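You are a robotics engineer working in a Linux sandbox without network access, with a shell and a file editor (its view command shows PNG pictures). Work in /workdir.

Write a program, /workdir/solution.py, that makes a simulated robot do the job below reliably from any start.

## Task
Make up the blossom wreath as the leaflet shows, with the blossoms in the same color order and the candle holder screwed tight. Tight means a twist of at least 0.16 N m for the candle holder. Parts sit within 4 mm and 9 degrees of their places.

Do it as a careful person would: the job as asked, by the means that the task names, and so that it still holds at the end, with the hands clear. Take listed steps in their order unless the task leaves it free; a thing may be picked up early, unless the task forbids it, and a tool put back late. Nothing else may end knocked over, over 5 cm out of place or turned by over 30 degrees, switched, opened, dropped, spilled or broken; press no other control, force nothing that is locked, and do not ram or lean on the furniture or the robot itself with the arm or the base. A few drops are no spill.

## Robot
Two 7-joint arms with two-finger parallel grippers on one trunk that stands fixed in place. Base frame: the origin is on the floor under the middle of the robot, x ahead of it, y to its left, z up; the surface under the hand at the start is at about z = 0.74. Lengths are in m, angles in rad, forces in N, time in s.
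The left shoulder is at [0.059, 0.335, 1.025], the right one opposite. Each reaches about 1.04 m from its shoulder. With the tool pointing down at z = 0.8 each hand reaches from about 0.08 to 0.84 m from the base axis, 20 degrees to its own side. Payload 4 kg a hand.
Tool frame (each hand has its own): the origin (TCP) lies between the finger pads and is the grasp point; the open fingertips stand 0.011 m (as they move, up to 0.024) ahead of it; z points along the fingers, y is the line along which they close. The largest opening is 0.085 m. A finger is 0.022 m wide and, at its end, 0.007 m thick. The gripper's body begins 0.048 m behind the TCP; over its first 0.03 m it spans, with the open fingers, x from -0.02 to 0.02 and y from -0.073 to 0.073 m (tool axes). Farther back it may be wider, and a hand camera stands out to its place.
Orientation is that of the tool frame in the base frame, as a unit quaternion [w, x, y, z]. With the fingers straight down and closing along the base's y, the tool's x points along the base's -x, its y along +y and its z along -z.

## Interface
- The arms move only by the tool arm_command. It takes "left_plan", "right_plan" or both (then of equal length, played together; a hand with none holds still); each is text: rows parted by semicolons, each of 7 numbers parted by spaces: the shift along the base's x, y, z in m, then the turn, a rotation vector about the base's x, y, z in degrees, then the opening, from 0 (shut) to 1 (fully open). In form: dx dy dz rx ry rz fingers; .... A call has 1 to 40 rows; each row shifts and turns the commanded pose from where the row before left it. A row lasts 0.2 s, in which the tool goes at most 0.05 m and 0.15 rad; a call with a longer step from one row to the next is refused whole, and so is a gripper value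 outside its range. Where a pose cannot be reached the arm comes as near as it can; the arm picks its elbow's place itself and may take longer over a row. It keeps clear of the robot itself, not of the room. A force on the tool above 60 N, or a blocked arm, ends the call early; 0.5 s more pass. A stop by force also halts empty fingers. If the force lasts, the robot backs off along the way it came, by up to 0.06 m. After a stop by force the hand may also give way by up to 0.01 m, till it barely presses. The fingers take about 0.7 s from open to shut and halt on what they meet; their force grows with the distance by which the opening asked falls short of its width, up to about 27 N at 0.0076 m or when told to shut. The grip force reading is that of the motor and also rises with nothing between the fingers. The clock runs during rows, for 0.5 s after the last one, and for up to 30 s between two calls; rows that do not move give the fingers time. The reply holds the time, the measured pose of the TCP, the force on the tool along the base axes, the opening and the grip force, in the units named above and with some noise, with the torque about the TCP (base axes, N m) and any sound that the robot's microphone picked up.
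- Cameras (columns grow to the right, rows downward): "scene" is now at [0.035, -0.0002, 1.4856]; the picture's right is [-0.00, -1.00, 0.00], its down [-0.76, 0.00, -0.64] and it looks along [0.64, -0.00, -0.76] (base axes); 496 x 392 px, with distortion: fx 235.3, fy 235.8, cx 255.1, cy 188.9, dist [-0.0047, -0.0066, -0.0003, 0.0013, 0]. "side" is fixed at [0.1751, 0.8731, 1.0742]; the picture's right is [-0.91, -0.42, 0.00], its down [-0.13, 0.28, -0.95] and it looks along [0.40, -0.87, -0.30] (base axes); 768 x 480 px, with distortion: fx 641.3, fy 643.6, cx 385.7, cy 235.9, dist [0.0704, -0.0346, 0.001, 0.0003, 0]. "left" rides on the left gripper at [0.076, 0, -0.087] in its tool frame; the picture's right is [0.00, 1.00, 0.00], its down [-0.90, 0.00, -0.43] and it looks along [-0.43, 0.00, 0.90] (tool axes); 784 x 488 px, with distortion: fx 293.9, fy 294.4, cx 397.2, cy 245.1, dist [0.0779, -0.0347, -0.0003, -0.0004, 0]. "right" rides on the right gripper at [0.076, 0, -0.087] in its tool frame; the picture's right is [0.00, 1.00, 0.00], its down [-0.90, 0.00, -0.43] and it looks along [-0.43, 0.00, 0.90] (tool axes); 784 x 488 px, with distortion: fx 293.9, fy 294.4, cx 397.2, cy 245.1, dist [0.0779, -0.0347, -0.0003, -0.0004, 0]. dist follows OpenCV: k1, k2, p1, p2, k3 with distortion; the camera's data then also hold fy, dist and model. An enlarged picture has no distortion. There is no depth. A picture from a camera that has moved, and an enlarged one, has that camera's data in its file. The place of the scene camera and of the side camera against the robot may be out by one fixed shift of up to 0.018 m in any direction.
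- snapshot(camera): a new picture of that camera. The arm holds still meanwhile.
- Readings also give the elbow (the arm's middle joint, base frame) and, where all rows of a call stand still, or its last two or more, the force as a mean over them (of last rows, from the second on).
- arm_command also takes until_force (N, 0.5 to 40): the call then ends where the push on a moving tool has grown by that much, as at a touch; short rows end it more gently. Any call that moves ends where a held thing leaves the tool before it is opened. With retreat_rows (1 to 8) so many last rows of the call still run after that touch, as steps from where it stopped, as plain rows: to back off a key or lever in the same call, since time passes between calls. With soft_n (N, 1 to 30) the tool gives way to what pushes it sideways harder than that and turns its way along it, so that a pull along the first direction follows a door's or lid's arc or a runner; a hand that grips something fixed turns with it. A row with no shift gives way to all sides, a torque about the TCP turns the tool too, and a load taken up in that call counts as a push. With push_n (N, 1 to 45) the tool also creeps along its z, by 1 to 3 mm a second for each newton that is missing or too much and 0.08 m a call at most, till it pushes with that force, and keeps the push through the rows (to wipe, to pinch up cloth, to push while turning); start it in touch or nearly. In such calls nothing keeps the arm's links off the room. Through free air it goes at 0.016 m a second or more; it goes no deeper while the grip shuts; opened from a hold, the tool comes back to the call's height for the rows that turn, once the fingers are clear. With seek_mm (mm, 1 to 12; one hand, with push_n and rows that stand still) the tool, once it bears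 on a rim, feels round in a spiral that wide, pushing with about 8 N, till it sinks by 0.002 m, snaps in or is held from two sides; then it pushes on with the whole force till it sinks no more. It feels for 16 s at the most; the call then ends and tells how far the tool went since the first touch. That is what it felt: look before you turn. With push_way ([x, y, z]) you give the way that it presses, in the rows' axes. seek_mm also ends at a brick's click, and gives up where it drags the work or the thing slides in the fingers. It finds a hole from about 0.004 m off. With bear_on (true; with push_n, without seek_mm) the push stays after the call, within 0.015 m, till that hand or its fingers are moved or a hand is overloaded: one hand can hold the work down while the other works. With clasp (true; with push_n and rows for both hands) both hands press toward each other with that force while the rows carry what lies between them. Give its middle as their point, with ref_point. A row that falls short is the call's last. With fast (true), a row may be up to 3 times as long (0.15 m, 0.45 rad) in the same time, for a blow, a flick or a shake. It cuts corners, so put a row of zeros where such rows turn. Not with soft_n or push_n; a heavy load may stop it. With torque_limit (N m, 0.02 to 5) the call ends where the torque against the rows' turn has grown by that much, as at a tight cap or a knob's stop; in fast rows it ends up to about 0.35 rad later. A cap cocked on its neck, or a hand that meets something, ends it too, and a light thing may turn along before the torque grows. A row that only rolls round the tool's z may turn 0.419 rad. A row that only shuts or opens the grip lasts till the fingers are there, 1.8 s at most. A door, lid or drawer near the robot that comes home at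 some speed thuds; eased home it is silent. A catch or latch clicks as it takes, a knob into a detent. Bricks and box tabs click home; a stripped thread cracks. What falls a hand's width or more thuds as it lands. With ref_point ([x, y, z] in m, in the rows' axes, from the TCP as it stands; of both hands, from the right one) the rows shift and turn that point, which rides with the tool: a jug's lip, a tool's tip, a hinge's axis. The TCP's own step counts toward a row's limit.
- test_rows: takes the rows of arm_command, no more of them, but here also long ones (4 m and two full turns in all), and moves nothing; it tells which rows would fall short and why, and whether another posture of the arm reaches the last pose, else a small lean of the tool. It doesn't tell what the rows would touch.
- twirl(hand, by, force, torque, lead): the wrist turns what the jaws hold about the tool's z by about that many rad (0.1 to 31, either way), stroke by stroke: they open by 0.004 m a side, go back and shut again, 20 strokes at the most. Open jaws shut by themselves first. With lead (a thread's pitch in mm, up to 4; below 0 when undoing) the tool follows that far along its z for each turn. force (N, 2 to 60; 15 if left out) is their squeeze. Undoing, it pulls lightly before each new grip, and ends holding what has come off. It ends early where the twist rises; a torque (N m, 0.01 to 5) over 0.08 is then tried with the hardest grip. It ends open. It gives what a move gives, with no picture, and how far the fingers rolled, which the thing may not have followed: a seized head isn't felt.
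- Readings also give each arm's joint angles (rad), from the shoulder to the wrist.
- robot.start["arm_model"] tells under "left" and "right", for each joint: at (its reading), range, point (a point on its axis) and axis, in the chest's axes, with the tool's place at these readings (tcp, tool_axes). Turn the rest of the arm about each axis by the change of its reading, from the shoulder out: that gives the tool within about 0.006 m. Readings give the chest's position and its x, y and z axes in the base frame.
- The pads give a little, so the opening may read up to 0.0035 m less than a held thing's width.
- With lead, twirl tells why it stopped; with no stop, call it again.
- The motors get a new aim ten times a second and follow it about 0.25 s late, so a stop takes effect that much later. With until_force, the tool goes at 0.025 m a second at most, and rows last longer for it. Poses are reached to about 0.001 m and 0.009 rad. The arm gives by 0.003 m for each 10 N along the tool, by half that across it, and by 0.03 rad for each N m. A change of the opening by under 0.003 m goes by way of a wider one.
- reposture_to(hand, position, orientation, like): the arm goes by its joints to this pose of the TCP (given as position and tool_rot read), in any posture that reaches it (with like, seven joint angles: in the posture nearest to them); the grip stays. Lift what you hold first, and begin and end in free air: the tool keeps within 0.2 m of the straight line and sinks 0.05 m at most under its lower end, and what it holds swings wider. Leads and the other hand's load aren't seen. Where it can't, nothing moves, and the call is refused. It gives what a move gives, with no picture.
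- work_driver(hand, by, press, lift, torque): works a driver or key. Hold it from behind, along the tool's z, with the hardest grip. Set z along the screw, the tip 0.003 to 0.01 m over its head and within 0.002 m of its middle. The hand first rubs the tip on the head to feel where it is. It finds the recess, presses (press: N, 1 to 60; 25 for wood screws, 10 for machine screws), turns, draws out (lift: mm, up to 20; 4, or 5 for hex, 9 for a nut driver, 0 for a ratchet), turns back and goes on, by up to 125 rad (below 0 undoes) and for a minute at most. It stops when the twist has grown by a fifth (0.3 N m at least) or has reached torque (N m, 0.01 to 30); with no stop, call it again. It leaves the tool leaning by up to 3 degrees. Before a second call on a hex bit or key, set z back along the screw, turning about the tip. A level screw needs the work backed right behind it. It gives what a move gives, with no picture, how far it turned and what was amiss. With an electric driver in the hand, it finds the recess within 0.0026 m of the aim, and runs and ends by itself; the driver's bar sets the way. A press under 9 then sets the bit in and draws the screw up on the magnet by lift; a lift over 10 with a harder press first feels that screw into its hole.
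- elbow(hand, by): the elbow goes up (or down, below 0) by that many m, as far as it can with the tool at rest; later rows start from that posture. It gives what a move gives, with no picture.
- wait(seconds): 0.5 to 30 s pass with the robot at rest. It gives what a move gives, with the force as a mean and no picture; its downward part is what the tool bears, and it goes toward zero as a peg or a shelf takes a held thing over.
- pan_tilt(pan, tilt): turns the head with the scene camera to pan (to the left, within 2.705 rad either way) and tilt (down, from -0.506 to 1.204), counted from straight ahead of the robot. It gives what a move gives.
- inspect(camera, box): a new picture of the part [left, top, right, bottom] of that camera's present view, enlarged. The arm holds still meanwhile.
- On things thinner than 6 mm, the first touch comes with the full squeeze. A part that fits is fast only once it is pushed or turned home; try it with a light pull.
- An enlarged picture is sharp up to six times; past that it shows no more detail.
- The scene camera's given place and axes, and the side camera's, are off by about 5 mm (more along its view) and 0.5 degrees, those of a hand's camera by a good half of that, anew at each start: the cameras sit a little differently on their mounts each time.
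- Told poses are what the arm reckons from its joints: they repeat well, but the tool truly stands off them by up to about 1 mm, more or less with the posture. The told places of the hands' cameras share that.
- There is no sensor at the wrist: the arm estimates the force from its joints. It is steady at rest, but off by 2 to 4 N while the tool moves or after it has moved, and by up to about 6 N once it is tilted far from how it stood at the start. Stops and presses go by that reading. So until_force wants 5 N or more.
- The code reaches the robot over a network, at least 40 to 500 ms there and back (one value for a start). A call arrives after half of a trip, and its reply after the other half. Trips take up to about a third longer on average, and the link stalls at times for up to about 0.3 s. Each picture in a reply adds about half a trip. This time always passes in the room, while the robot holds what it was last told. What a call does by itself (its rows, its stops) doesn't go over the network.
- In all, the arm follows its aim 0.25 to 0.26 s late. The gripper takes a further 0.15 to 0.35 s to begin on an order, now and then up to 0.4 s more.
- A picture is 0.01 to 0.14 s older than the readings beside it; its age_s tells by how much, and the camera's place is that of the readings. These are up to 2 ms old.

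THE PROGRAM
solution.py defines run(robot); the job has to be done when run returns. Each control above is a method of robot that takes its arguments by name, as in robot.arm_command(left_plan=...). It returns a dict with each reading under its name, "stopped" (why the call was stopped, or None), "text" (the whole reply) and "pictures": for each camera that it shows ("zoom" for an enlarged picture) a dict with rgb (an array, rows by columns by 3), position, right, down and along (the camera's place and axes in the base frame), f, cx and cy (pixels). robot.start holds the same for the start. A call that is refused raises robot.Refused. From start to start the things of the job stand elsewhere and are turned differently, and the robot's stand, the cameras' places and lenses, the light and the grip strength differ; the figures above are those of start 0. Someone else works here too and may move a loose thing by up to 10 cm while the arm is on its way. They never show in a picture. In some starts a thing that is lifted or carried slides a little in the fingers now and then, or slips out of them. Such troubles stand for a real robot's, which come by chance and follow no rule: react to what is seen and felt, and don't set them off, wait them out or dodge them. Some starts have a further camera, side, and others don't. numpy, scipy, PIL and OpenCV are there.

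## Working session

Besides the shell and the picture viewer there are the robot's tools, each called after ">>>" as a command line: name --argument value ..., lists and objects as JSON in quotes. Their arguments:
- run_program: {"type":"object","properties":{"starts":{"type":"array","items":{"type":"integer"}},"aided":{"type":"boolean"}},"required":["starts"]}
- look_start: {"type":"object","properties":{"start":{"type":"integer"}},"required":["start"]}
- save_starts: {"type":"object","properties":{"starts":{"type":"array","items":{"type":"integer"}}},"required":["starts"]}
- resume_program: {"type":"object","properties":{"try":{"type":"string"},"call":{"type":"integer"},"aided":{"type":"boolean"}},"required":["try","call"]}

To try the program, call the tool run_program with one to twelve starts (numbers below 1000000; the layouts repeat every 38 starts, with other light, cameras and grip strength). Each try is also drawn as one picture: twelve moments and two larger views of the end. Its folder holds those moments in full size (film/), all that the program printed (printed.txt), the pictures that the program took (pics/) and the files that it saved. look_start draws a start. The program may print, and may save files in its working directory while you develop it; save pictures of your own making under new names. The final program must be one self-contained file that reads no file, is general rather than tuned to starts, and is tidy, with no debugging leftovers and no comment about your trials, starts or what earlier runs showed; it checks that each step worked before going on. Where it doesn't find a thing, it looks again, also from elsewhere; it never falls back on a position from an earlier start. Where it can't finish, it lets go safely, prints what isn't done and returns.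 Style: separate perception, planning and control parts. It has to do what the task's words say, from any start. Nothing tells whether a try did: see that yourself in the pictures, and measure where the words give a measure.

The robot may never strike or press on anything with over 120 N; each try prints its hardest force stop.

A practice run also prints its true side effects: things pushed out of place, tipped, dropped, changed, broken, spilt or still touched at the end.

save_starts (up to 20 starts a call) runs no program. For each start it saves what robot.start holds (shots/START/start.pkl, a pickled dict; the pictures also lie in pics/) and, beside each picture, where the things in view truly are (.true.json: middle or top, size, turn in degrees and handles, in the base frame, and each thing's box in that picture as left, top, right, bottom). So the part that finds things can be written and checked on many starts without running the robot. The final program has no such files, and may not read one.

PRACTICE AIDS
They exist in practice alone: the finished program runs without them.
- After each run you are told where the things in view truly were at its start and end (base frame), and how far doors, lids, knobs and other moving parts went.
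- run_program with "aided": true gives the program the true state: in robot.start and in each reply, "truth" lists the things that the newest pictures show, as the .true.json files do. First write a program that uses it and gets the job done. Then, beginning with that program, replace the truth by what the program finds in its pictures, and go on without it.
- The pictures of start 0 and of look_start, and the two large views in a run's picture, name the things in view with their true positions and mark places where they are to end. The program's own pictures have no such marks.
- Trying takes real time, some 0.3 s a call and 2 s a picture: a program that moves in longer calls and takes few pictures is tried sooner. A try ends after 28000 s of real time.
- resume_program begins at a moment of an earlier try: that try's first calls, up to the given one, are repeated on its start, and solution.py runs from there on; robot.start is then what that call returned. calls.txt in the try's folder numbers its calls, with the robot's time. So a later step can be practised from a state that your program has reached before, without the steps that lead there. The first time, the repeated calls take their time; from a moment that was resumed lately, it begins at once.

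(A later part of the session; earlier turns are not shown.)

```bash
cd /workdir && cat src/35_leaflet.py src/37_terrain.py src/38_closeup.py src/40_kinematics.py src/45_paths.py
```

```text
# =============================================================================
# Perception: the leaflet
# =============================================================================

# An A3 sheet that leans back by 30 degrees; the origin is the middle of its lower edge.
LEAFLET_CORNERS = np.array([[0, 0.21, 0], [0, -0.21, 0], [0, -0.21, 0.297], [0, 0.21, 0.297]])
LEAFLET = Wire([line(a, b, 25) for a, b in zip(LEAFLET_CORNERS, np.roll(LEAFLET_CORNERS, -1, 0))],
               [box_corners((-0.003, -0.213, z), (0.01, 0.213, z + 0.01)) for z in np.arange(0, 0.295, 0.01)])
LEAFLET_LEAN = turn([0, 30 * DEG, 0])
# Its picture of the wreath from above: the middle, and the radius on which the picks stand.
PLAN_MIDDLE, PLAN_RADIUS = np.array([0, -0.1265, 0.044]), 0.028
EYELET_ANGLES = (15 + 30 * np.arange(12)) * DEG


def find_leaflet(scene, views, base):
    """The leaflet's pose behind the base, from the scene camera's view and the hands' views."""
    start = make_pose(base[:3, 3] - 16 * MM * UP, LEAFLET_LEAN)
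    shifts = grid(np.arange(0.13, 0.34, 0.008), spread(0.3, 0.008), [0])
    trials = ranked(best_shift(LEAFLET, nudged(start, np.r_[0, 0, 0, UP * yaw]), [scene], shifts, 5 * MM)
                    for yaw in spread(21 * DEG, 3 * DEG))
    prior = stiffness((0.012, 0.012, MM), (0.003, 0.01, 0.04))
    fits = [home_in(LEAFLET, trial.pose, views, prior, 5 * MM) for trial in trials[:3]]
    return best_of(fits + [Fit(trials[0].pose, min(trials[0].support, 0.3))])


def read_eyelet_colours(view, leaflet):
    """The colour of the pick in each eyelet, anticlockwise from a seam, or None if it can't be read."""
    names = ("green",) + BLOSSOM_COLOURS
    onto_sheet = np.array([[0, 0, 1], [0, 1, 0], [0, 0, 0]])
    spots = (PLAN_RADIUS * heading(EYELET_ANGLES)[:, None] + arc(3.6 * MM, 0, 12)[0]) @ onto_sheet + PLAN_MIDDLE
    places = apply(leaflet, spots + grid([0], spread(0.024, MM), spread(0.024, MM))[:, None, None])
    paper = np.median(view.hues(apply(leaflet, PLAN_MIDDLE + arc(0.048, 0, 60)[0] @ onto_sheet)), 0)
    expected = np.array([HUES[name][0] for name in names]) - HUES["white"][0] + paper
    misses = np.linalg.norm(view.hues(places)[..., None, :] - expected, axis=-1).mean(2)
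    is_leaf = np.arange(12) % 3 == 1
    best = np.where(is_leaf, misses[..., 0], misses[..., 1:].min(-1)).sum(1).argmin()
    colours = [names[k] for k in misses[best].argmin(1)]
    whole = colours[1::3] == ["green"] * 4 and all(colours.count(name) == 2 for name in BLOSSOM_COLOURS)
    return colours if whole and view.shows(places[best]).all() else None
# =============================================================================
# Perception: what else lies on the table
# =============================================================================

MAT_THICKNESS, RACK_HEIGHT, CLUTTER_HEIGHT = 8 * MM, 18 * MM, 80 * MM


def map_terrain(views, area, base, parts):
    """Hulls of the mat, of the racks across it and of the other things behind it."""
    views = [view.without(hull for part in parts for hull in part.hulls) for view in views]
    points = area.points

    def morphed(mask, operation, *size):
        return cv2.morphologyEx(np.uint8(mask), operation, np.ones([int(s / area.CELL) | 1 for s in size])) > 0

    def blobs(mask):
        outlines = cv2.findContours(np.uint8(mask), cv2.RETR_EXTERNAL, cv2.CHAIN_APPROX_SIMPLE)[0]
        return [cv2.convexHull(o)[:, 0] for o in sorted(outlines, key=cv2.contourArea, reverse=True)]

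    def hulls(outlines, height):
        return [points[0, 0] + np.c_[o[:, ::-1] * area.CELL, np.full(len(o), height)] for o in outlines]

    on_base = flat_distance(points, base[:3, 3]) < BASE_RADIUS + 5 * MM
    bare_mat = morphed(colour_share(views, points, "mat") > 0.7, cv2.MORPH_OPEN, 6 * MM, 6 * MM)
    mat = cv2.boxPoints(cv2.minAreaRect(blobs(morphed(bare_mat | on_base, cv2.MORPH_CLOSE, 0.01, 0.08))[0]))
    on_mat = cv2.fillConvexPoly(np.zeros(on_base.shape, np.uint8), np.int32(mat), 1) > 0
    inner = morphed(on_mat, cv2.MORPH_ERODE, 0.03, 0.03) & ~on_base
    raised = points + RACK_HEIGHT * UP
    racks = morphed((colour_share(views, raised, "wood") > 0.6) & inner, cv2.MORPH_OPEN, 0.012, 0.012)
    racks = morphed(racks, cv2.MORPH_DILATE, 0.14, 0) & inner & (colour_share(views, raised, "mat") < 0.5)
    table = points - MAT_THICKNESS * UP
    covered = (colour_share(views, table, "wood") < 0.15) & (sum(view.shows(table) for view in views) > 0)
    beside_leaflet = abs(apply(inverse(area.leaflet), table)[..., 1]) > 0.28
    behind = points[..., 0] > base[0, 3] + BASE_RADIUS
    clutter = morphed(covered & behind & beside_leaflet & ~on_mat, cv2.MORPH_OPEN, 0.03, 0.03)
    return hulls([mat], 0) + hulls(blobs(racks), RACK_HEIGHT) + hulls(blobs(clutter), CLUTTER_HEIGHT)
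# =============================================================================
# Perception: close looks with one hand camera
# =============================================================================


def sight_lying(part, view):
    """The exact pose of a part that lies about where it was last seen, or None if it is gone."""
    prior = stiffness((2 * MM, 2 * MM, 0.7 * MM), 0.06, lever=part.middle - part.pose[:3, 3])
    fit = refit(part.kind, part.pose, [view], prior)
    if fit.support < SURE[part.kind]:
        shifts = grid(spread(0.015, 1.5 * MM), spread(0.015, 1.5 * MM), [0])
        moved = best_shift(part.shape, part.pose, [view], shifts, MM).pose
        fit = best_of([fit, refit(part.kind, moved, [view], prior / 6)])
    return fit.pose if fit.support > FAIR * SURE[part.kind] else None


def sight_held(part, tool, view):
    """The exact pose of a part between the pads, along which it may have slid or turned, or None."""
    pinch = tool @ make_pose(0.018 * UP)
    wobble = 0.07 if isinstance(part.shape, Pick) else 0.01

    def fitted(pose, slide):
        prior = stiffness((slide, 0.3 * MM, slide), (wobble, 30 * slide, 0.05), tool[:3, :3], (pinch - pose)[:3, 3])
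        return refit(part.kind, pose, [view], prior)

    fits = [fitted(part.pose, 1.5 * MM)]
    if fits[0].support < 1.15 * SURE[part.kind]:
        slides = grid(spread(0.012, 1.5 * MM), [0], np.arange(-0.012, 0.04, 1.5 * MM)) @ tool[:3, :3].T
        swivels = [pinch @ make_pose(rotation=turn([0, angle, 0])) @ inverse(pinch) for angle in spread(0.5, 0.05)]
        rough = ranked(best_shift(part.shape, swivel @ part.pose, [view], slides, MM) for swivel in swivels)
        fits += [fitted(fit.pose, 3 * MM) for fit in rough[:4]]
    return best_of(fits).pose if best_of(fits).support > FAIR * SURE[part.kind] else None


def sight_fixed(shape, pose, view, near):
    """The exact pose of something on the base, which can only slide on the mat, or None."""
    prior = stiffness((2 * MM, 2 * MM, 0.02 * MM), (1e-4, 1e-4, 0.01), lever=near - pose[:3, 3])
    moved = best_shift(shape, pose, [view], grid(*[spread(6 * MM, 0.4 * MM)] * 2, [0]), 0.3 * MM).pose
    fit = best_of([fit_pose(shape, moved, [view], prior, (0.8 * MM, 0.5 * MM)), home_in(shape, pose, [view], prior)])
    return fit.pose if fit.support > 0.4 else None


def sight_moved(shape, base, view):
    """The pose of the base, with the shape that is built on it, after it has been pushed, or None."""
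    rough = [best_shift(BASE_RIM, shifted(base, z * UP), [view], grid(*[spread(0.12, 5 * MM)] * 2, [0]), 3 * MM).pose
             for z in (0, RING_HEIGHT)]
    steps = grid(*[spread(6 * MM, 3 * MM)] * 2, [0], [0], [0], spread(44 * DEG, 1.5 * DEG))
    fits = []
    for pose in rough:
        poses = variants(shifted(pose, (base[2, 3] - pose[2, 3]) * UP), steps)
        for best in np.argsort(-pose_scores(shape, pose, poses, [view], 2 * MM))[:4]:
            fits.append(fit_pose(shape, poses[best], [view], stiffness((0.01, 0.01, 0.02 * MM), (1e-4, 1e-4, 0.1))))
    return best_of(fits).pose if best_of(fits).support > 0.3 else None
# =============================================================================
# Planning: the arms' postures
# =============================================================================

# The cost from which a posture or a path won't do.
BARRED = 30


class Chain:
    """One arm's joints. All methods take and give arrays of many postures at once."""

    def __init__(self, model, chest):
        self.rest = np.array(model["at"])
        self.low, self.high = np.array(model["range"]).T
        self.points = apply(chest, model["point"])
        self.axes = unit(model["axis"]) @ chest[:3, :3].T
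        self.tool = chest @ make_pose(model["tcp"], turn(rotvec(np.array(model["tool_axes"]).T)))

    def forward(self, joints):
        """The tool's poses, and a point on each joint's axis with that axis."""
        joints = np.atleast_2d(joints)
        poses = np.tile(np.eye(4), (len(joints), 1, 1))
        points, axes = [], []
        for angle, point, axis in zip((joints - self.rest).T, self.points, self.axes):
            points.append(poses[:, :3, :3] @ point + poses[:, :3, 3])
            axes.append(poses[:, :3, :3] @ axis)
            skew = np.cross(np.eye(3), axis)
            own = np.eye(3) + np.sin(angle)[:, None, None] * skew + (1 - np.cos(angle))[:, None, None] * (skew @ skew)
            poses[:, :3, :3] = poses[:, :3, :3] @ own
            poses[:, :3, 3] = points[-1] - poses[:, :3, :3] @ point
        return poses @ self.tool, np.stack(points, 1), np.stack(axes, 1)

    def solve(self, targets, joints, ease=np.ones(7), rounds=12):
        """The least change of the joints that reaches the targets, and whether it does."""
        joints = np.array(np.atleast_2d(joints), float)
        for _ in range(rounds):
            poses, points, axes = self.forward(joints)
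            miss = np.c_[targets[..., :3, 3] - poses[:, :3, 3],
                         rotvec(targets[..., :3, :3] @ poses[:, :3, :3].transpose(0, 2, 1))]
            slopes = np.concatenate([np.cross(axes, poses[:, None, :3, 3] - points), axes], 2) * ease[:, None]
            gram = slopes.transpose(0, 2, 1) @ slopes + 1e-4 * np.eye(6)
            change = (slopes @ np.linalg.solve(gram, miss[..., None]))[..., 0] * ease
            joints += change / np.maximum(1, np.abs(change).max(1, keepdims=True) / 0.5)
        return joints, np.abs(miss).max(1) < 2e-3

    def slack(self, joints):
        return np.minimum(joints - self.low, self.high - joints)

    def follow(self, poses, joints):
        """The postures that the arm takes along a path, or None where it can't."""
        track, least_slack = [], np.minimum(self.slack(joints) - 0.01, 0.03)
        for pose in poses:
            joints, reached = self.solve(pose, joints, rounds=4)
            if not reached[0] or np.any(self.slack(joints) < least_slack):
                return None
            track.append(joints[0])
        return np.array(track)

    def strain(self, joints, strip):
        """How bad postures are. The arm is to stay over the strip (least y, greatest y)."""
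        joints = np.atleast_2d(joints)
        points = self.forward(joints)[1]
        elbow, wrist, slack = points[:, 3], points[:, 5], self.slack(joints)
        sideways = np.c_[elbow[:, 1], wrist[:, 1]]
        outside = np.maximum(0, np.maximum(strip[0] - sideways, sideways - strip[1])).max(1)
        cost = (outside / 0.015) ** 2 + (np.maximum(0, 0.4 - slack) ** 2).sum(1) * 15
        barred = (slack.min(1) < 0.08) | (elbow[:, 2] < points[:, 1, 2] + 0.05) | (wrist[:, 0] < 0.14)
        return cost + BARRED * barred

    def postures(self, targets, strip):
        """For each tool pose, the best posture with the elbow up, and its cost."""
        swivels = np.array([0, -0.5, 0.5, -1.0, 1.0])
        targets = np.repeat(np.reshape(targets, (-1, 4, 4)), len(swivels), 0)
        joints = np.tile([0, 0.6, 0, 1.6, 0, 0.95, 0], (len(targets), 1))
        joints[:, 2] = np.resize(swivels, len(targets))
        hand_length = np.linalg.norm(self.tool[:3, 3] - self.points[5])
        wanted = targets[:, :3, 3] - hand_length * targets[:, :3, 2] - self.points[0]
        present = self.forward(joints)[1][:, 5] - self.points[0]
        joints[:, 0] = wrap(azimuth(wanted.T) - azimuth(present.T)) * self.axes[0, 2]
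        poses, _, axes = self.forward(joints)
        rest = poses[:, :3, :3].transpose(0, 2, 1) @ targets[:, :3, :3]
        joints[:, 6] = (np.arctan2(rest[:, 1, 0] - rest[:, 0, 1], rest[:, 0, 0] + rest[:, 1, 1])
                        * (axes[:, 6] * poses[:, :3, 2]).sum(1))
        fixed_swivel = 1.0 - np.eye(7)[2]
        joints = self.solve(targets, joints, fixed_swivel, rounds=10)[0]
        flipped = joints * [1, 1, 1, 1, 1, -1, 1] + [0, 0, 0, 0, np.pi, 0, np.pi]
        joints = np.stack([joints, flipped], 1).reshape(-1, 7)
        joints, reached = self.solve(np.repeat(targets, 2, 0), joints, fixed_swivel, rounds=4)
        joints = wrap(joints)
        cost = self.strain(joints, strip) + 0.4 * abs(joints[:, 2]) + 0.2 * abs(joints[:, 4])
        cost += np.maximum(0, 0.3 - abs(joints[:, 5])) * 4
        cost = np.where(reached & (cost < BARRED), cost, np.inf).reshape(-1, 2 * len(swivels))
        best = np.arange(len(cost)), cost.argmin(1)
        return joints.reshape(len(cost), -1, 7)[best], cost[best]
# =============================================================================
# Planning: free room and paths
# =============================================================================


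def cloud(hulls, spacing):
    """Points on the edges and diagonals of hulls, about one in each cell of that size."""
    points = np.concatenate([np.linspace(a, b, int(np.linalg.norm(a - b) / spacing) + 2)
                             for hull in hulls for a, b in combinations(hull, 2)])
    points = np.concatenate(list(hulls) + [points])
    return points[np.unique(np.round(points / spacing), axis=0, return_index=True)[1]]


@lru_cache(maxsize=None)
def hand_cloud(opening_mm):
    """Points of the fingers' ends, and of the rest of the hand, in the tool frame."""
    fingers = finger_hulls(opening_mm * MM)
    return cloud(fingers[:4], 6 * MM), cloud(fingers[4:] + HAND_HULLS, 16 * MM)


@lru_cache(maxsize=None)
def shape_cloud(kind, spacing_mm=8):
    return cloud(SHAPES[kind].hulls, spacing_mm * MM)


class HeightMap:
    """The height of whatever stands on the table, over a grid."""

    CELL, CORNER, SIZE = 3 * MM, np.array([-0.1, -1.0]), (670, 440)

    def __init__(self, ground, hulls):
        heights = np.full(self.SIZE, ground, np.float32)
        for hull in sorted(hulls, key=lambda h: h[:, 2].max()):
            cv2.fillConvexPoly(heights, cv2.convexHull(self.cells(hull)), float(max(ground, hull[:, 2].max())))
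        self._grown = {0: heights}

    def cells(self, points):
        cells = np.round((points[..., :2] - self.CORNER) / self.CELL).astype(np.int32)
        return np.clip(cells, 0, np.array(self.SIZE[::-1], np.int32) - 1)

    def clearance(self, poses, points, berth):
        """For each pose, the least height of its points over anything within berth of them."""
        grow = int(round(berth / self.CELL))
        if grow not in self._grown:
            disc = cv2.getStructuringElement(cv2.MORPH_ELLIPSE, (2 * grow + 1,) * 2)
            self._grown[grow] = cv2.dilate(self._grown[0], disc)
        poses = np.reshape(poses, (-1, 4, 4))
        placed = points @ poses[:, :3, :3].transpose(0, 2, 1) + poses[:, None, :3, 3]
        cells = self.cells(placed)
        return (placed[..., 2] - self._grown[grow][cells[..., 1], cells[..., 0]]).min(1)

    def free_spots(self, level):
        """The middles of bare patches at that height, the roomiest first."""
        room = cv2.distanceTransform(np.uint8(abs(self._grown[0] - level) < MM), cv2.DIST_L2, 5) * self.CELL
        while room.max() > 0.03:
            cell = cv2.minMaxLoc(room)[3]
            cv2.circle(room, cell, int(0.07 / self.CELL), 0, -1)
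            yield np.r_[self.CORNER + self.CELL * np.array(cell), level]


def straight(start, end, pace, spin=0.14):
    """Poses from start (left out) to end, at most pace and spin apart."""
    step = step_between(start, end)
    count = int(np.ceil(max(np.linalg.norm(step[:3]) / pace, np.linalg.norm(step[3:]) / spin, 1e-9)))
    return [nudged(start, step * k / count) for k in range(1, count + 1)]


def sweep(start, end, roll, bow, pace):
    """Poses from start to end that roll the tool by roll and bow out sideways by bow."""
    way = end[:3, 3] - start[:3, 3]
    lean = rotvec(swing(start[:3, 2], end[:3, 2]))
    count = int(max((np.linalg.norm(way) + abs(bow)) / pace, np.hypot(np.linalg.norm(lean), roll) / 0.14)) + 1
    aside = bow * unit(np.cross(way, UP))
    return np.array([spun(nudged(start, np.r_[s * way + np.sin(np.pi * s) * aside, s * lean]), s * roll)
                     for s in np.linspace(0, 1, count + 1)])


def lifted_over(heights, poses, points, gap):
    """The poses raised into one arch that keeps the points gap above everything."""
    needed = poses[:, 2, 3] + np.maximum(0, gap - heights.clearance(poses, points, 15 * MM))
    poses = poses.copy()
    poses[:, 2, 3] = np.minimum(np.maximum.accumulate(needed), np.maximum.accumulate(needed[::-1])[::-1])
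    return poses


def plan_route(chain, joints, start, end, heights, points, strip, pace, gap):
    """The least awkward clear path that the arm can follow from its posture, and its cost."""
    short, routes = roll_between(start, end), [(None, np.inf)]
    bows = np.array([0, -0.15, 0.15, -0.3, 0.3, -0.45, 0.45]) * min(0.3, flat_distance(start[:3, 3], end[:3, 3]))
    for roll in (short, short - np.copysign(2 * np.pi, short)):
        arches = [lifted_over(heights, sweep(start, end, roll, bow, pace), points, gap) for bow in bows]
        detours = [arch[:, 2, 3].max() + 0.25 * abs(bow) for arch, bow in zip(arches, bows)]
        for choice in np.argsort(detours)[:3]:
            path = [start]
            for pose in [*arches[choice], end]:
                if np.abs(step_between(path[-1], pose)).max() > 1e-5:
                    path += straight(path[-1], pose, min(1.3 * pace, 0.049), 0.148)
            track = chain.follow(path, joints)
            if track is not None:
                strain = chain.strain(track, strip)
                on_the_way = strain.max() - strain[[0, -1]].max()
                routes.append((path[1:], strain[-1] + 0.5 * on_the_way + 0.08 * abs(roll)))
                if on_the_way < 1:
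                    break
    return min(routes, key=lambda route: route[1])


def viewpoint(eye, target, yaw, mount):
    """The tool pose that puts its camera at eye, with the target well clear of the fingers."""
    upright = pointing_down(yaw)
    sight = upright @ [-np.sin(14 * DEG), 0, np.cos(14 * DEG)]
    rotation = swing(sight, unit(target - eye)) @ upright
    return make_pose(eye - rotation @ mount[:3, 3], rotation)
```

```bash
cd /workdir && cat src/50_plan.py src/60_arm.py
```

```text
# =============================================================================
# Planning: the order of work, and the grips
# =============================================================================

KIT = ([("quarter", "green")] * 4 + [("dish", "brass"), ("holder", "brass"), ("candle", "white")]
       + [("blossom", colour) for colour in BLOSSOM_COLOURS[::-1]] * 2 + [("leaf", "green")] * 4 + [("glass", "clear")])
DISH_FLOOR, CUP_FLOOR = 3 * MM, 18 * MM
# The holder's thread: its pitch, its length, and the torque to which it is tightened.
PITCH, THREAD_LENGTH, TIGHT = 1 * MM, 3 * MM, 0.26


@dataclass
class Handling:
    """How a kind of part is gripped and put in.

    width is its size between the pads, low the height of the fingertips on it, and depth
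    how far it goes down from the first possible touch to its seat.
    """
    width: float
    low: float
    depth: float


HANDLING = {kind: Handling(*np.array(sizes) * MM) for kind, sizes in {
    "quarter": (43.5, 4.0, 17.4), "dish": (60.2, 3.0, 13.0), "holder": (42.2, 16.0, 7.5), "leaf": (13.7, 24.5, 16.0),
    "blossom": (12.4, 35.5, 16.0), "candle": (34.0, 26.0, 15.4), "glass": (52.4, 77.0, 98.0)}.items()}
# How much wider than a part the fingers open.
PLAY = 13 * MM
# Where a part can be pinched just to move it (the height on its axis and the width there, in mm),
# and the tilts in degrees at which it can be let go.
GIRTHS = {"blossom": ((39, 12.4), (31.8, 52), (6, 5.8)), "leaf": ((31, 13.7), (6, 5.8)), "holder": ((24, 42.2),),
          "candle": ((16, 34), (42, 34)), "glass": ((30, 52.4), (85, 52.4))}
RESTS = {"blossom": (52, 68, 150), "leaf": (45, 62, 140), "holder": (0, 90), "candle": (0, 90), "glass": (0, 90)}


@dataclass(eq=False)
class Step:
    """A part that is to go onto its seat, given in the frame of the base."""
    kind: str
    colour: str
    seat: np.ndarray

    def __str__(self):
        return f"{self.colour} {self.kind}"


def steps_of_leaflet(eyelet_colours):
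    """The leaflet's steps in their order."""
    def on_ring(angle, z):
        return make_pose(RING_MIDDLE * heading(angle) + z * UP, turn(UP * angle))

    def picks(kind, colour):
        return [Step(kind, colour, on_ring(angle, RING_HEIGHT - STEM_LENGTH))
                for angle, wanted in zip(EYELET_ANGLES, eyelet_colours) if wanted == colour]

    return ([Step("quarter", "green", on_ring(angle * DEG, 0)) for angle in (315, 45, 225, 135)]
            + [Step("dish", "brass", np.eye(4)), Step("holder", "brass", make_pose(DISH_FLOOR * UP))]
            + picks("leaf", "green") + [step for colour in BLOSSOM_COLOURS for step in picks("blossom", colour)]
            + [Step("candle", "white", make_pose((DISH_FLOOR + CUP_FLOOR) * UP)),
               Step("glass", "clear", make_pose(DISH_FLOOR * UP))])


class Table:
    """All that is known of the things on the table. lost tells where missing parts last were."""

    def __init__(self, base):
        self.base, self.leaflet, self.terrain = base, None, None
        self.parts, self.lost = [Part(kind, colour) for kind, colour in KIT], {}
        self.middle = base[:3, 3] - BASE_THICKNESS * UP

    def known(self, but=None):
        return [part for part in self.parts if part.pose is not None and part is not but]

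    def missing(self):
        return [part for part in self.parts if part.pose is None]

    def seated(self, *kinds):
        return [part for part in self.parts if part.kind in kinds and part.seat is not None]

    def loose(self, step):
        """The known parts that could serve for a step."""
        return [part for part in self.known() if str(part) == str(step) and part.seat is None]

    def lose(self, part, carried_from=None):
        self.lost[part] = part.middle, part.middle if carried_from is None else carried_from
        part.pose = part.seat = None

    def sits(self, part, seat):
        """Whether a part sits on a seat. The holder may still stand on top of its thread."""
        off = inverse(self.base @ seat) @ part.pose
        turned = np.linalg.norm(rotvec(off[:3, :3])) if part.kind == "quarter" else tilt_of(off)
        return (flat_distance(off[:3, 3], 0) < 3 * MM and turned < 6 * DEG
                and abs(off[2, 3]) < 2.5 * MM + (part.kind == "holder") * THREAD_LENGTH)

    def strip(self, side):
        """The least and the greatest y for an arm's elbow and wrist: over its own half of the table."""
        return sorted(self.middle[1] + side * np.array([-0.2, 0.53]))

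    def area(self, middle, halves):
        return Area(middle, halves, self.middle[2], self.leaflet)

    def heights(self, but=None):
        hulls = [hull for part in self.known(but) for hull in part.hulls]
        hulls += [apply(self.base, arc(BASE_RADIUS, 0, 48)[0])]
        hulls += [apply(self.base @ pose, hull) for shape, pose in BARE_BASE.members for hull in shape.hulls]
        if self.leaflet is not None:
            hulls += [apply(self.leaflet, hull) for hull in LEAFLET.hulls]
        if self.terrain is None:
            return HeightMap(self.middle[2] + SHAPES["glass"].height, hulls)
        return HeightMap(self.middle[2] - MAT_THICKNESS, hulls + self.terrain)

    def built(self):
        """The shape of the ring as far as it is built, with the pegs and the stud that still show."""
        covered = [part.seat[:3, 3] for part in self.seated("quarter", "dish")]
        return Group([(part.shape, part.seat) for part in self.seated("quarter")]
                     + [(shape, pose) for shape, pose in BARE_BASE.members[1:]
                        if all(flat_distance(pose[:3, 3], place) > 0.04 for place in covered)])

    def host(self, step):
        """The shape, in the frame of the base, by which a step's seat is found."""
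        def distance(pose):
            return flat_distance(pose[:3, 3], step.seat[:3, 3])

        if step.kind in ("dish", "holder"):
            return STUD_END
        if step.kind == "quarter":
            return Group([(shape, pose) for shape, pose in BARE_BASE.members if distance(pose) < 0.04])
        hosts = self.seated({"candle": "holder", "glass": "dish"}.get(step.kind, "quarter"))
        host = min(hosts, key=lambda part: distance(part.seat))
        return Group([(host.shape, host.seat)])

    def move_base(self, base):
        for part in self.seated(*SHAPES):
            part.pose = spun(base @ part.seat, roll_between(self.base @ part.seat, part.pose))
        self.base = base


def hand_on(kind, spin, lean=0.0, higher=0.0):
    """The tool's pose on a part. spin is the camera's side; lean raises that side of the hand.

    A leaning hand takes a pick's knob with the pads' lower corners, clear of its crown.
    A quarter is taken where its sides lie square to the fingers.
    """
    handling, rotation = HANDLING[kind], pointing_down(spin) @ turn([0, lean, 0])
    tip = fingertip_depth(handling.width)
    if kind in ("leaf", "blossom"):
        side = 1 if lean < 0 else -1
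        on_tool = [side * 11 * MM, 0, tip]
        on_part = side * np.interp(abs(lean) / DEG, (0, 25, 55), (11, 3, -0.5)) * MM * heading(spin)
    else:
        corner = 9 * MM * np.cos(lean) + 11.5 * MM * abs(np.sin(lean))
        on_tool, on_part = [0, 0, tip - 9 * MM], max(9 * MM, corner + 2.5 * MM - handling.low) * UP
    if kind == "quarter":
        on_part += RING_MIDDLE * (heading(wrap(spin - 90 * DEG, np.pi)) - heading(0))
    return make_pose(on_part + (handling.low + higher) * UP - rotation @ on_tool, rotation)


def pinches(part, height, width):
    """For each lean of the hand, tool poses that close level across a part's axis and clear the rest of it."""
    tip = fingertip_depth(width)
    for side, lean in grid((0, np.pi), spread(60 * DEG, 12 * DEG)):
        rotation, tools = pointing_down(azimuth(part.pose[:3, 2]) + side) @ turn([0, lean, 0]), []
        for deep, aside in grid((9, 4), (0, -8, 8)) * MM:
            tool = make_pose(apply(part.pose, height * UP) - rotation @ [aside, 0, tip - deep], rotation)
            x, y, z = apply(inverse(tool) @ part.pose, shape_cloud(part.kind, 3)).T
            beside_pads = (abs(x) < 13.5 * MM) & (abs(y) > width / 2 + 1.5 * MM) & (z < tip + 2 * MM)
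            if z.min() > -0.05 and not beside_pads.any():
                tools.append(tool)
        if tools:
            yield tools


def backed_off(tool, distance):
    return shifted(tool, -distance * tool[:3, 2])


class Planner:
    """Chooses poses for one arm, as it now stands, that keep clear of all but one part."""

    def __init__(self, table, chain, joints, side, part=None):
        self.table, self.chain, self.joints, self.side, self.part = table, chain, joints, side, part
        self.heights = table.heights(but=part)

    def costs(self, tools, width):
        """How awkward it is for the hand, opened so wide, to come to each tool pose; inf where it can't."""
        tools, strip = np.array(tools), self.table.strip(self.side)
        fingers, body = hand_cloud(round(width / MM))
        cost = np.where(tools[:, 2, 2] < -0.3, 1.5 * (1 + tools[:, 2, 2]), np.inf)
        for back, berth, weight in ((0, 3, np.inf), (20, 3, np.inf), (45, 3, np.inf), (80, 3, np.inf),
                                    (0, 6, 0.8), (0, 12, 0.3), (0, 21, 0.1)):
            free = np.flatnonzero(np.isfinite(cost))
            poses = tools[free] @ make_pose(-back * MM * UP)
            tight = ((self.heights.clearance(poses, fingers, berth * MM) < 1.2 * MM)
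                     | (self.heights.clearance(poses, body, 2 * berth * MM) < 2 * berth * MM))
            cost[free[tight]] += weight
        free = np.isfinite(cost)
        if free.any():
            postures, strain = self.chain.postures(tools[free], strip)
            cost[free] += strain + 0.06 * abs(postures[:, 6] - self.joints[6])
            cost[free] += self.chain.postures(tools[free] @ make_pose(-0.08 * UP), strip)[1]
        return cost

    def best(self, tools, width):
        costs = self.costs(tools, width)
        return tools[costs.argmin()] if np.isfinite(costs.min()) else None

    def grip(self, pose, seat):
        """The tool's pose on the part that serves best both to take it from a pose and to seat it, and its cost."""
        part, width = self.part, HANDLING[self.part.kind].width + PLAY
        tipped, is_round = tilt_of(pose) > 20 * DEG, part.kind != "quarter"
        if is_round:
            spins, off_centre = np.arange(0, 360, 15) * DEG + tipped * azimuth(pose[2, :3]), 0
        else:
            spins = np.add.outer([90, 270], range(-30, 31, 10)).ravel() * DEG
            off_centre = 3 * abs(np.cos(spins))
        best, least = None, 12.0
        for lean, higher in grid([0, 10, -10, 18, -18, 26, -26, 35, -35, 45, 55], [0, 1.5, 3]) * [DEG, MM]:
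            extra = (1.2 if tipped else 4) * abs(lean) + 0.2 * (lean < 0) + 0.6 * higher / MM
            if extra < least:
                grips = np.array([hand_on(part.kind, spin, lean, higher) for spin in spins])
                cost = extra + off_centre + self.costs(pose @ grips, width)
                if cost.min() < least:
                    at_seat = self.costs(self.table.base @ seat @ grips, width)
                    cost += at_seat.min() if is_round else at_seat
                if cost.min() < least:
                    best, least = grips[cost.argmin()], cost.min()
        return best, least

    def placing(self, seat, grip):
        """The best tool pose that has the part, gripped so, on its seat, or None."""
        spins = np.arange(0, 360, 360 if self.part.kind == "quarter" else 15) * DEG
        return self.best([spun(self.table.base @ seat, spin) @ grip for spin in spins],
                         HANDLING[self.part.kind].width + PLAY)

    def resting_poses(self):
        """Poses in which the part could be laid down on bare patches of the mat near by."""
        part = self.part
        spots = sorted(self.heights.free_spots(self.table.middle[2]), key=lambda spot: flat_distance(spot, part.middle))
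        level = heading(azimuth(part.pose[:3, 2]) + 90 * DEG)
        for spot, tilt, yaw in product(spots[:4], RESTS[part.kind], range(30, 360, 60)):
            rotation = turn(UP * yaw * DEG) @ turn(level * (tilt * DEG - tilt_of(part.pose))) @ part.pose[:3, :3]
            rest = centred(part.shape, spot, rotation)
            yield shifted(rest, -self.heights.clearance(rest, shape_cloud(part.kind, 3), 0) * UP)

    def laying_anew(self, seat):
        """How to move the part, at best so that it can then be gripped for its seat; or None.

        Gives the tool's pose on the part, the width between the pads, and the tool's pose at the end.
        """
        part, options = self.part, []
        for height, width in np.reshape(GIRTHS.get(part.kind, ()), (-1, 2)) * MM:
            grips, taking = [], []
            for tools in pinches(part, height, width):
                costs = self.costs(tools, width + PLAY)
                if costs.min() < 8:
                    grips.append(inverse(part.pose) @ tools[costs.argmin()])
                    taking.append(costs.min())
            fingers = hand_cloud(round((width + PLAY) / MM))[0]
            for rest in self.resting_poses() if grips else ():
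                ends = rest @ np.array(grips)
                falls = np.maximum(0, 2 * MM - self.heights.clearance(ends, fingers, 3 * MM))
                ends[:, 2, 3] += falls
                costs = taking + self.costs(ends, width + PLAY) + (falls / 0.012) ** 2 + 1.5 * tilt_of(rest)
                if costs.min() < 15:
                    options.append((costs.min(), rest, (grips[costs.argmin()], width, ends[costs.argmin()])))
        options.sort(key=lambda option: option[0])
        righted = [option for option in options if tilt_of(option[1]) < 100 * DEG]
        good = (move for _, rest, move in righted[:16] if self.grip(rest, seat)[1] < 7)
        return next(good, options[0][2] if options else None)

    def holding_down(self):
        """A pose of the shut hand just over the ring, leaning well away from its middle, or None."""
        tools = []
        for angle, camera in grid(self.side * np.arange(45, 140, 15) * DEG, [-90 * DEG, 90 * DEG]):
            rotation = turn(40 * DEG * heading(angle + 90 * DEG)) @ pointing_down(angle + camera)
            tip = self.table.base[:3, 3] + (BASE_RADIUS - 11 * MM) * heading(angle) + (RING_HEIGHT + 10 * MM) * UP
            tools.append(backed_off(make_pose(tip, rotation), fingertip_depth(0)))
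        return self.best(tools, 0)
# =============================================================================
# Control: an arm with its gripper and camera
# =============================================================================


class Trouble(Exception):
    """A step did not work out."""


class Link:
    """The robot and its newest readings."""

    def __init__(self, robot):
        self.robot, self.readings = robot, robot.start

    def call(self, tool, **arguments):
        try:
            reply = getattr(self.robot, tool)(**arguments)
        except self.robot.Refused as refusal:
            raise Trouble(f"{tool} was refused: {refusal}") from refusal
        if "clock" in reply:
            self.readings = reply
        return reply

    def enlarge(self, camera, whole, points):
        """A picture of the part of a camera's whole view that holds the points."""
        size = np.array(whole.rgb.shape[1::-1])
        pixels = np.clip(whole.project(points), 0, size)
        half = size * np.clip((np.ptp(pixels, axis=0) / size).max(), 1 / 6, 1) / 2
        middle = np.clip((pixels.min(0) + pixels.max(0)) / 2, half, size - half)
        box = np.round(np.r_[middle - half, middle + half]).astype(int).tolist()
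        return self.call("inspect", camera=camera, box=box)["pictures"]["zoom"]


class Arm:
    """aim and width are the commanded pose and opening; mount is the camera's pose on the tool."""

    def __init__(self, link, name):
        self.link, self.name = link, name
        start = link.readings
        chest = make_pose(start["chest position"], np.array(start["chest axes"]).T)
        self.chain = Chain(link.robot.start["arm_model"][name], chest)
        self.side = 1 if name == "left" else -1
        self.aim, self.width = self.pose, min(self.opening, WIDEST)
        self.whole = start["pictures"][name]
        self.mount, self.balance = inverse(self.pose) @ told_pose(self.whole), 0.0

    def reading(self, key):
        return np.array(self.link.readings[f"{self.name}_{key}"])

    @property
    def pose(self):
        return make_pose(self.reading("position"), Rotation.from_quat(np.roll(self.reading("tool_rot"), -1)).as_matrix())

    @property
    def joints(self):
        return self.reading("joint angles")

    @property
    def opening(self):
        return float(self.reading("opening"))

    @property
    def force(self):
        return self.reading("contact_force")

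    def run(self, poses, rest=0, **options):
        """Goes through the poses, one a row, and rests. Tells why it was stopped, if it was."""
        poses = list(poses)
        poses += [poses[-1] if poses else self.aim] * rest
        for first in range(0, len(poses), 40):
            batch = poses[first:first + 40]
            rows = [np.r_[step_between(a, b) / [1, 1, 1, DEG, DEG, DEG], self.width / WIDEST]
                    for a, b in zip([self.aim] + batch, batch)]
            plan = "; ".join(" ".join(f"{value:.6f}" for value in row) for row in rows)
            reply = self.link.call("arm_command", **{f"{self.name}_plan": plan}, **options)
            stopped = reply["stopped"] or ("out of reach" if "out of reach" in reply["text"] else None)
            self.aim = self.pose if stopped else batch[-1]
            if stopped:
                return stopped
        return None

    def slide(self, pose, pace, rest=0, **options):
        return self.run(straight(self.aim, pose, pace), rest, **options)

    def glide(self, poses, rest=2):
        """Goes through the poses in free air. At rest, a lasting miss is taken up into the aim."""
        stopped = self.run(poses, rest)
        if stopped:
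            raise Trouble(f"the {self.name} arm was stopped: {stopped}")
        if rest:
            miss = step_between(self.aim, self.pose)
            self.aim = nudged(self.aim, miss * (1 if np.linalg.norm(miss[:3]) > 1.5 * MM else 0.35))

    def settle(self, pose, pace=0.02):
        """Brings the tool, in free air, exactly to a pose near by."""
        for _ in range(3):
            self.glide(straight(self.aim, pose, pace))
            if np.linalg.norm(step_between(self.pose, pose)[:3]) < 1.5 * MM:
                return
        raise Trouble(f"the {self.name} arm falls short")

    def twirl(self, angle, torque):
        """Screws in (or out) by up to that angle. Tells how far, and whether the torque was reached."""
        reply = self.link.call("twirl", hand=self.name, by=angle, torque=torque, lead=np.sign(angle) * PITCH / MM)
        self.aim, self.width = self.pose, min(self.opening, WIDEST)
        return abs(reply["fingers rolled"]), "torque asked for" in (reply["stopped"] or "")

    def set_width(self, width, rest=1):
        self.width = float(np.clip(width, 0, WIDEST))
        self.run([], rest)

    def reposture(self, pose, joints):
        self.link.call("reposture_to", hand=self.name, position=pose[:3, 3].tolist(), like=joints.tolist(),
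                       orientation=np.roll(Rotation.from_matrix(pose[:3, :3]).as_quat(), 1).tolist())
        self.aim = self.pose

    def view(self, picture, tool):
        """A picture as taken with the tool in that pose, with the hand masked out."""
        hand = [apply(tool, hull) for hull in finger_hulls(self.opening) + [PALM]]
        return View(picture, tool @ self.mount, self.balance).without(hand)

    def look(self, points):
        """An enlarged view of the points."""
        return self.view(self.link.enlarge(self.name, self.view(self.whole, self.pose), points), self.pose)
```

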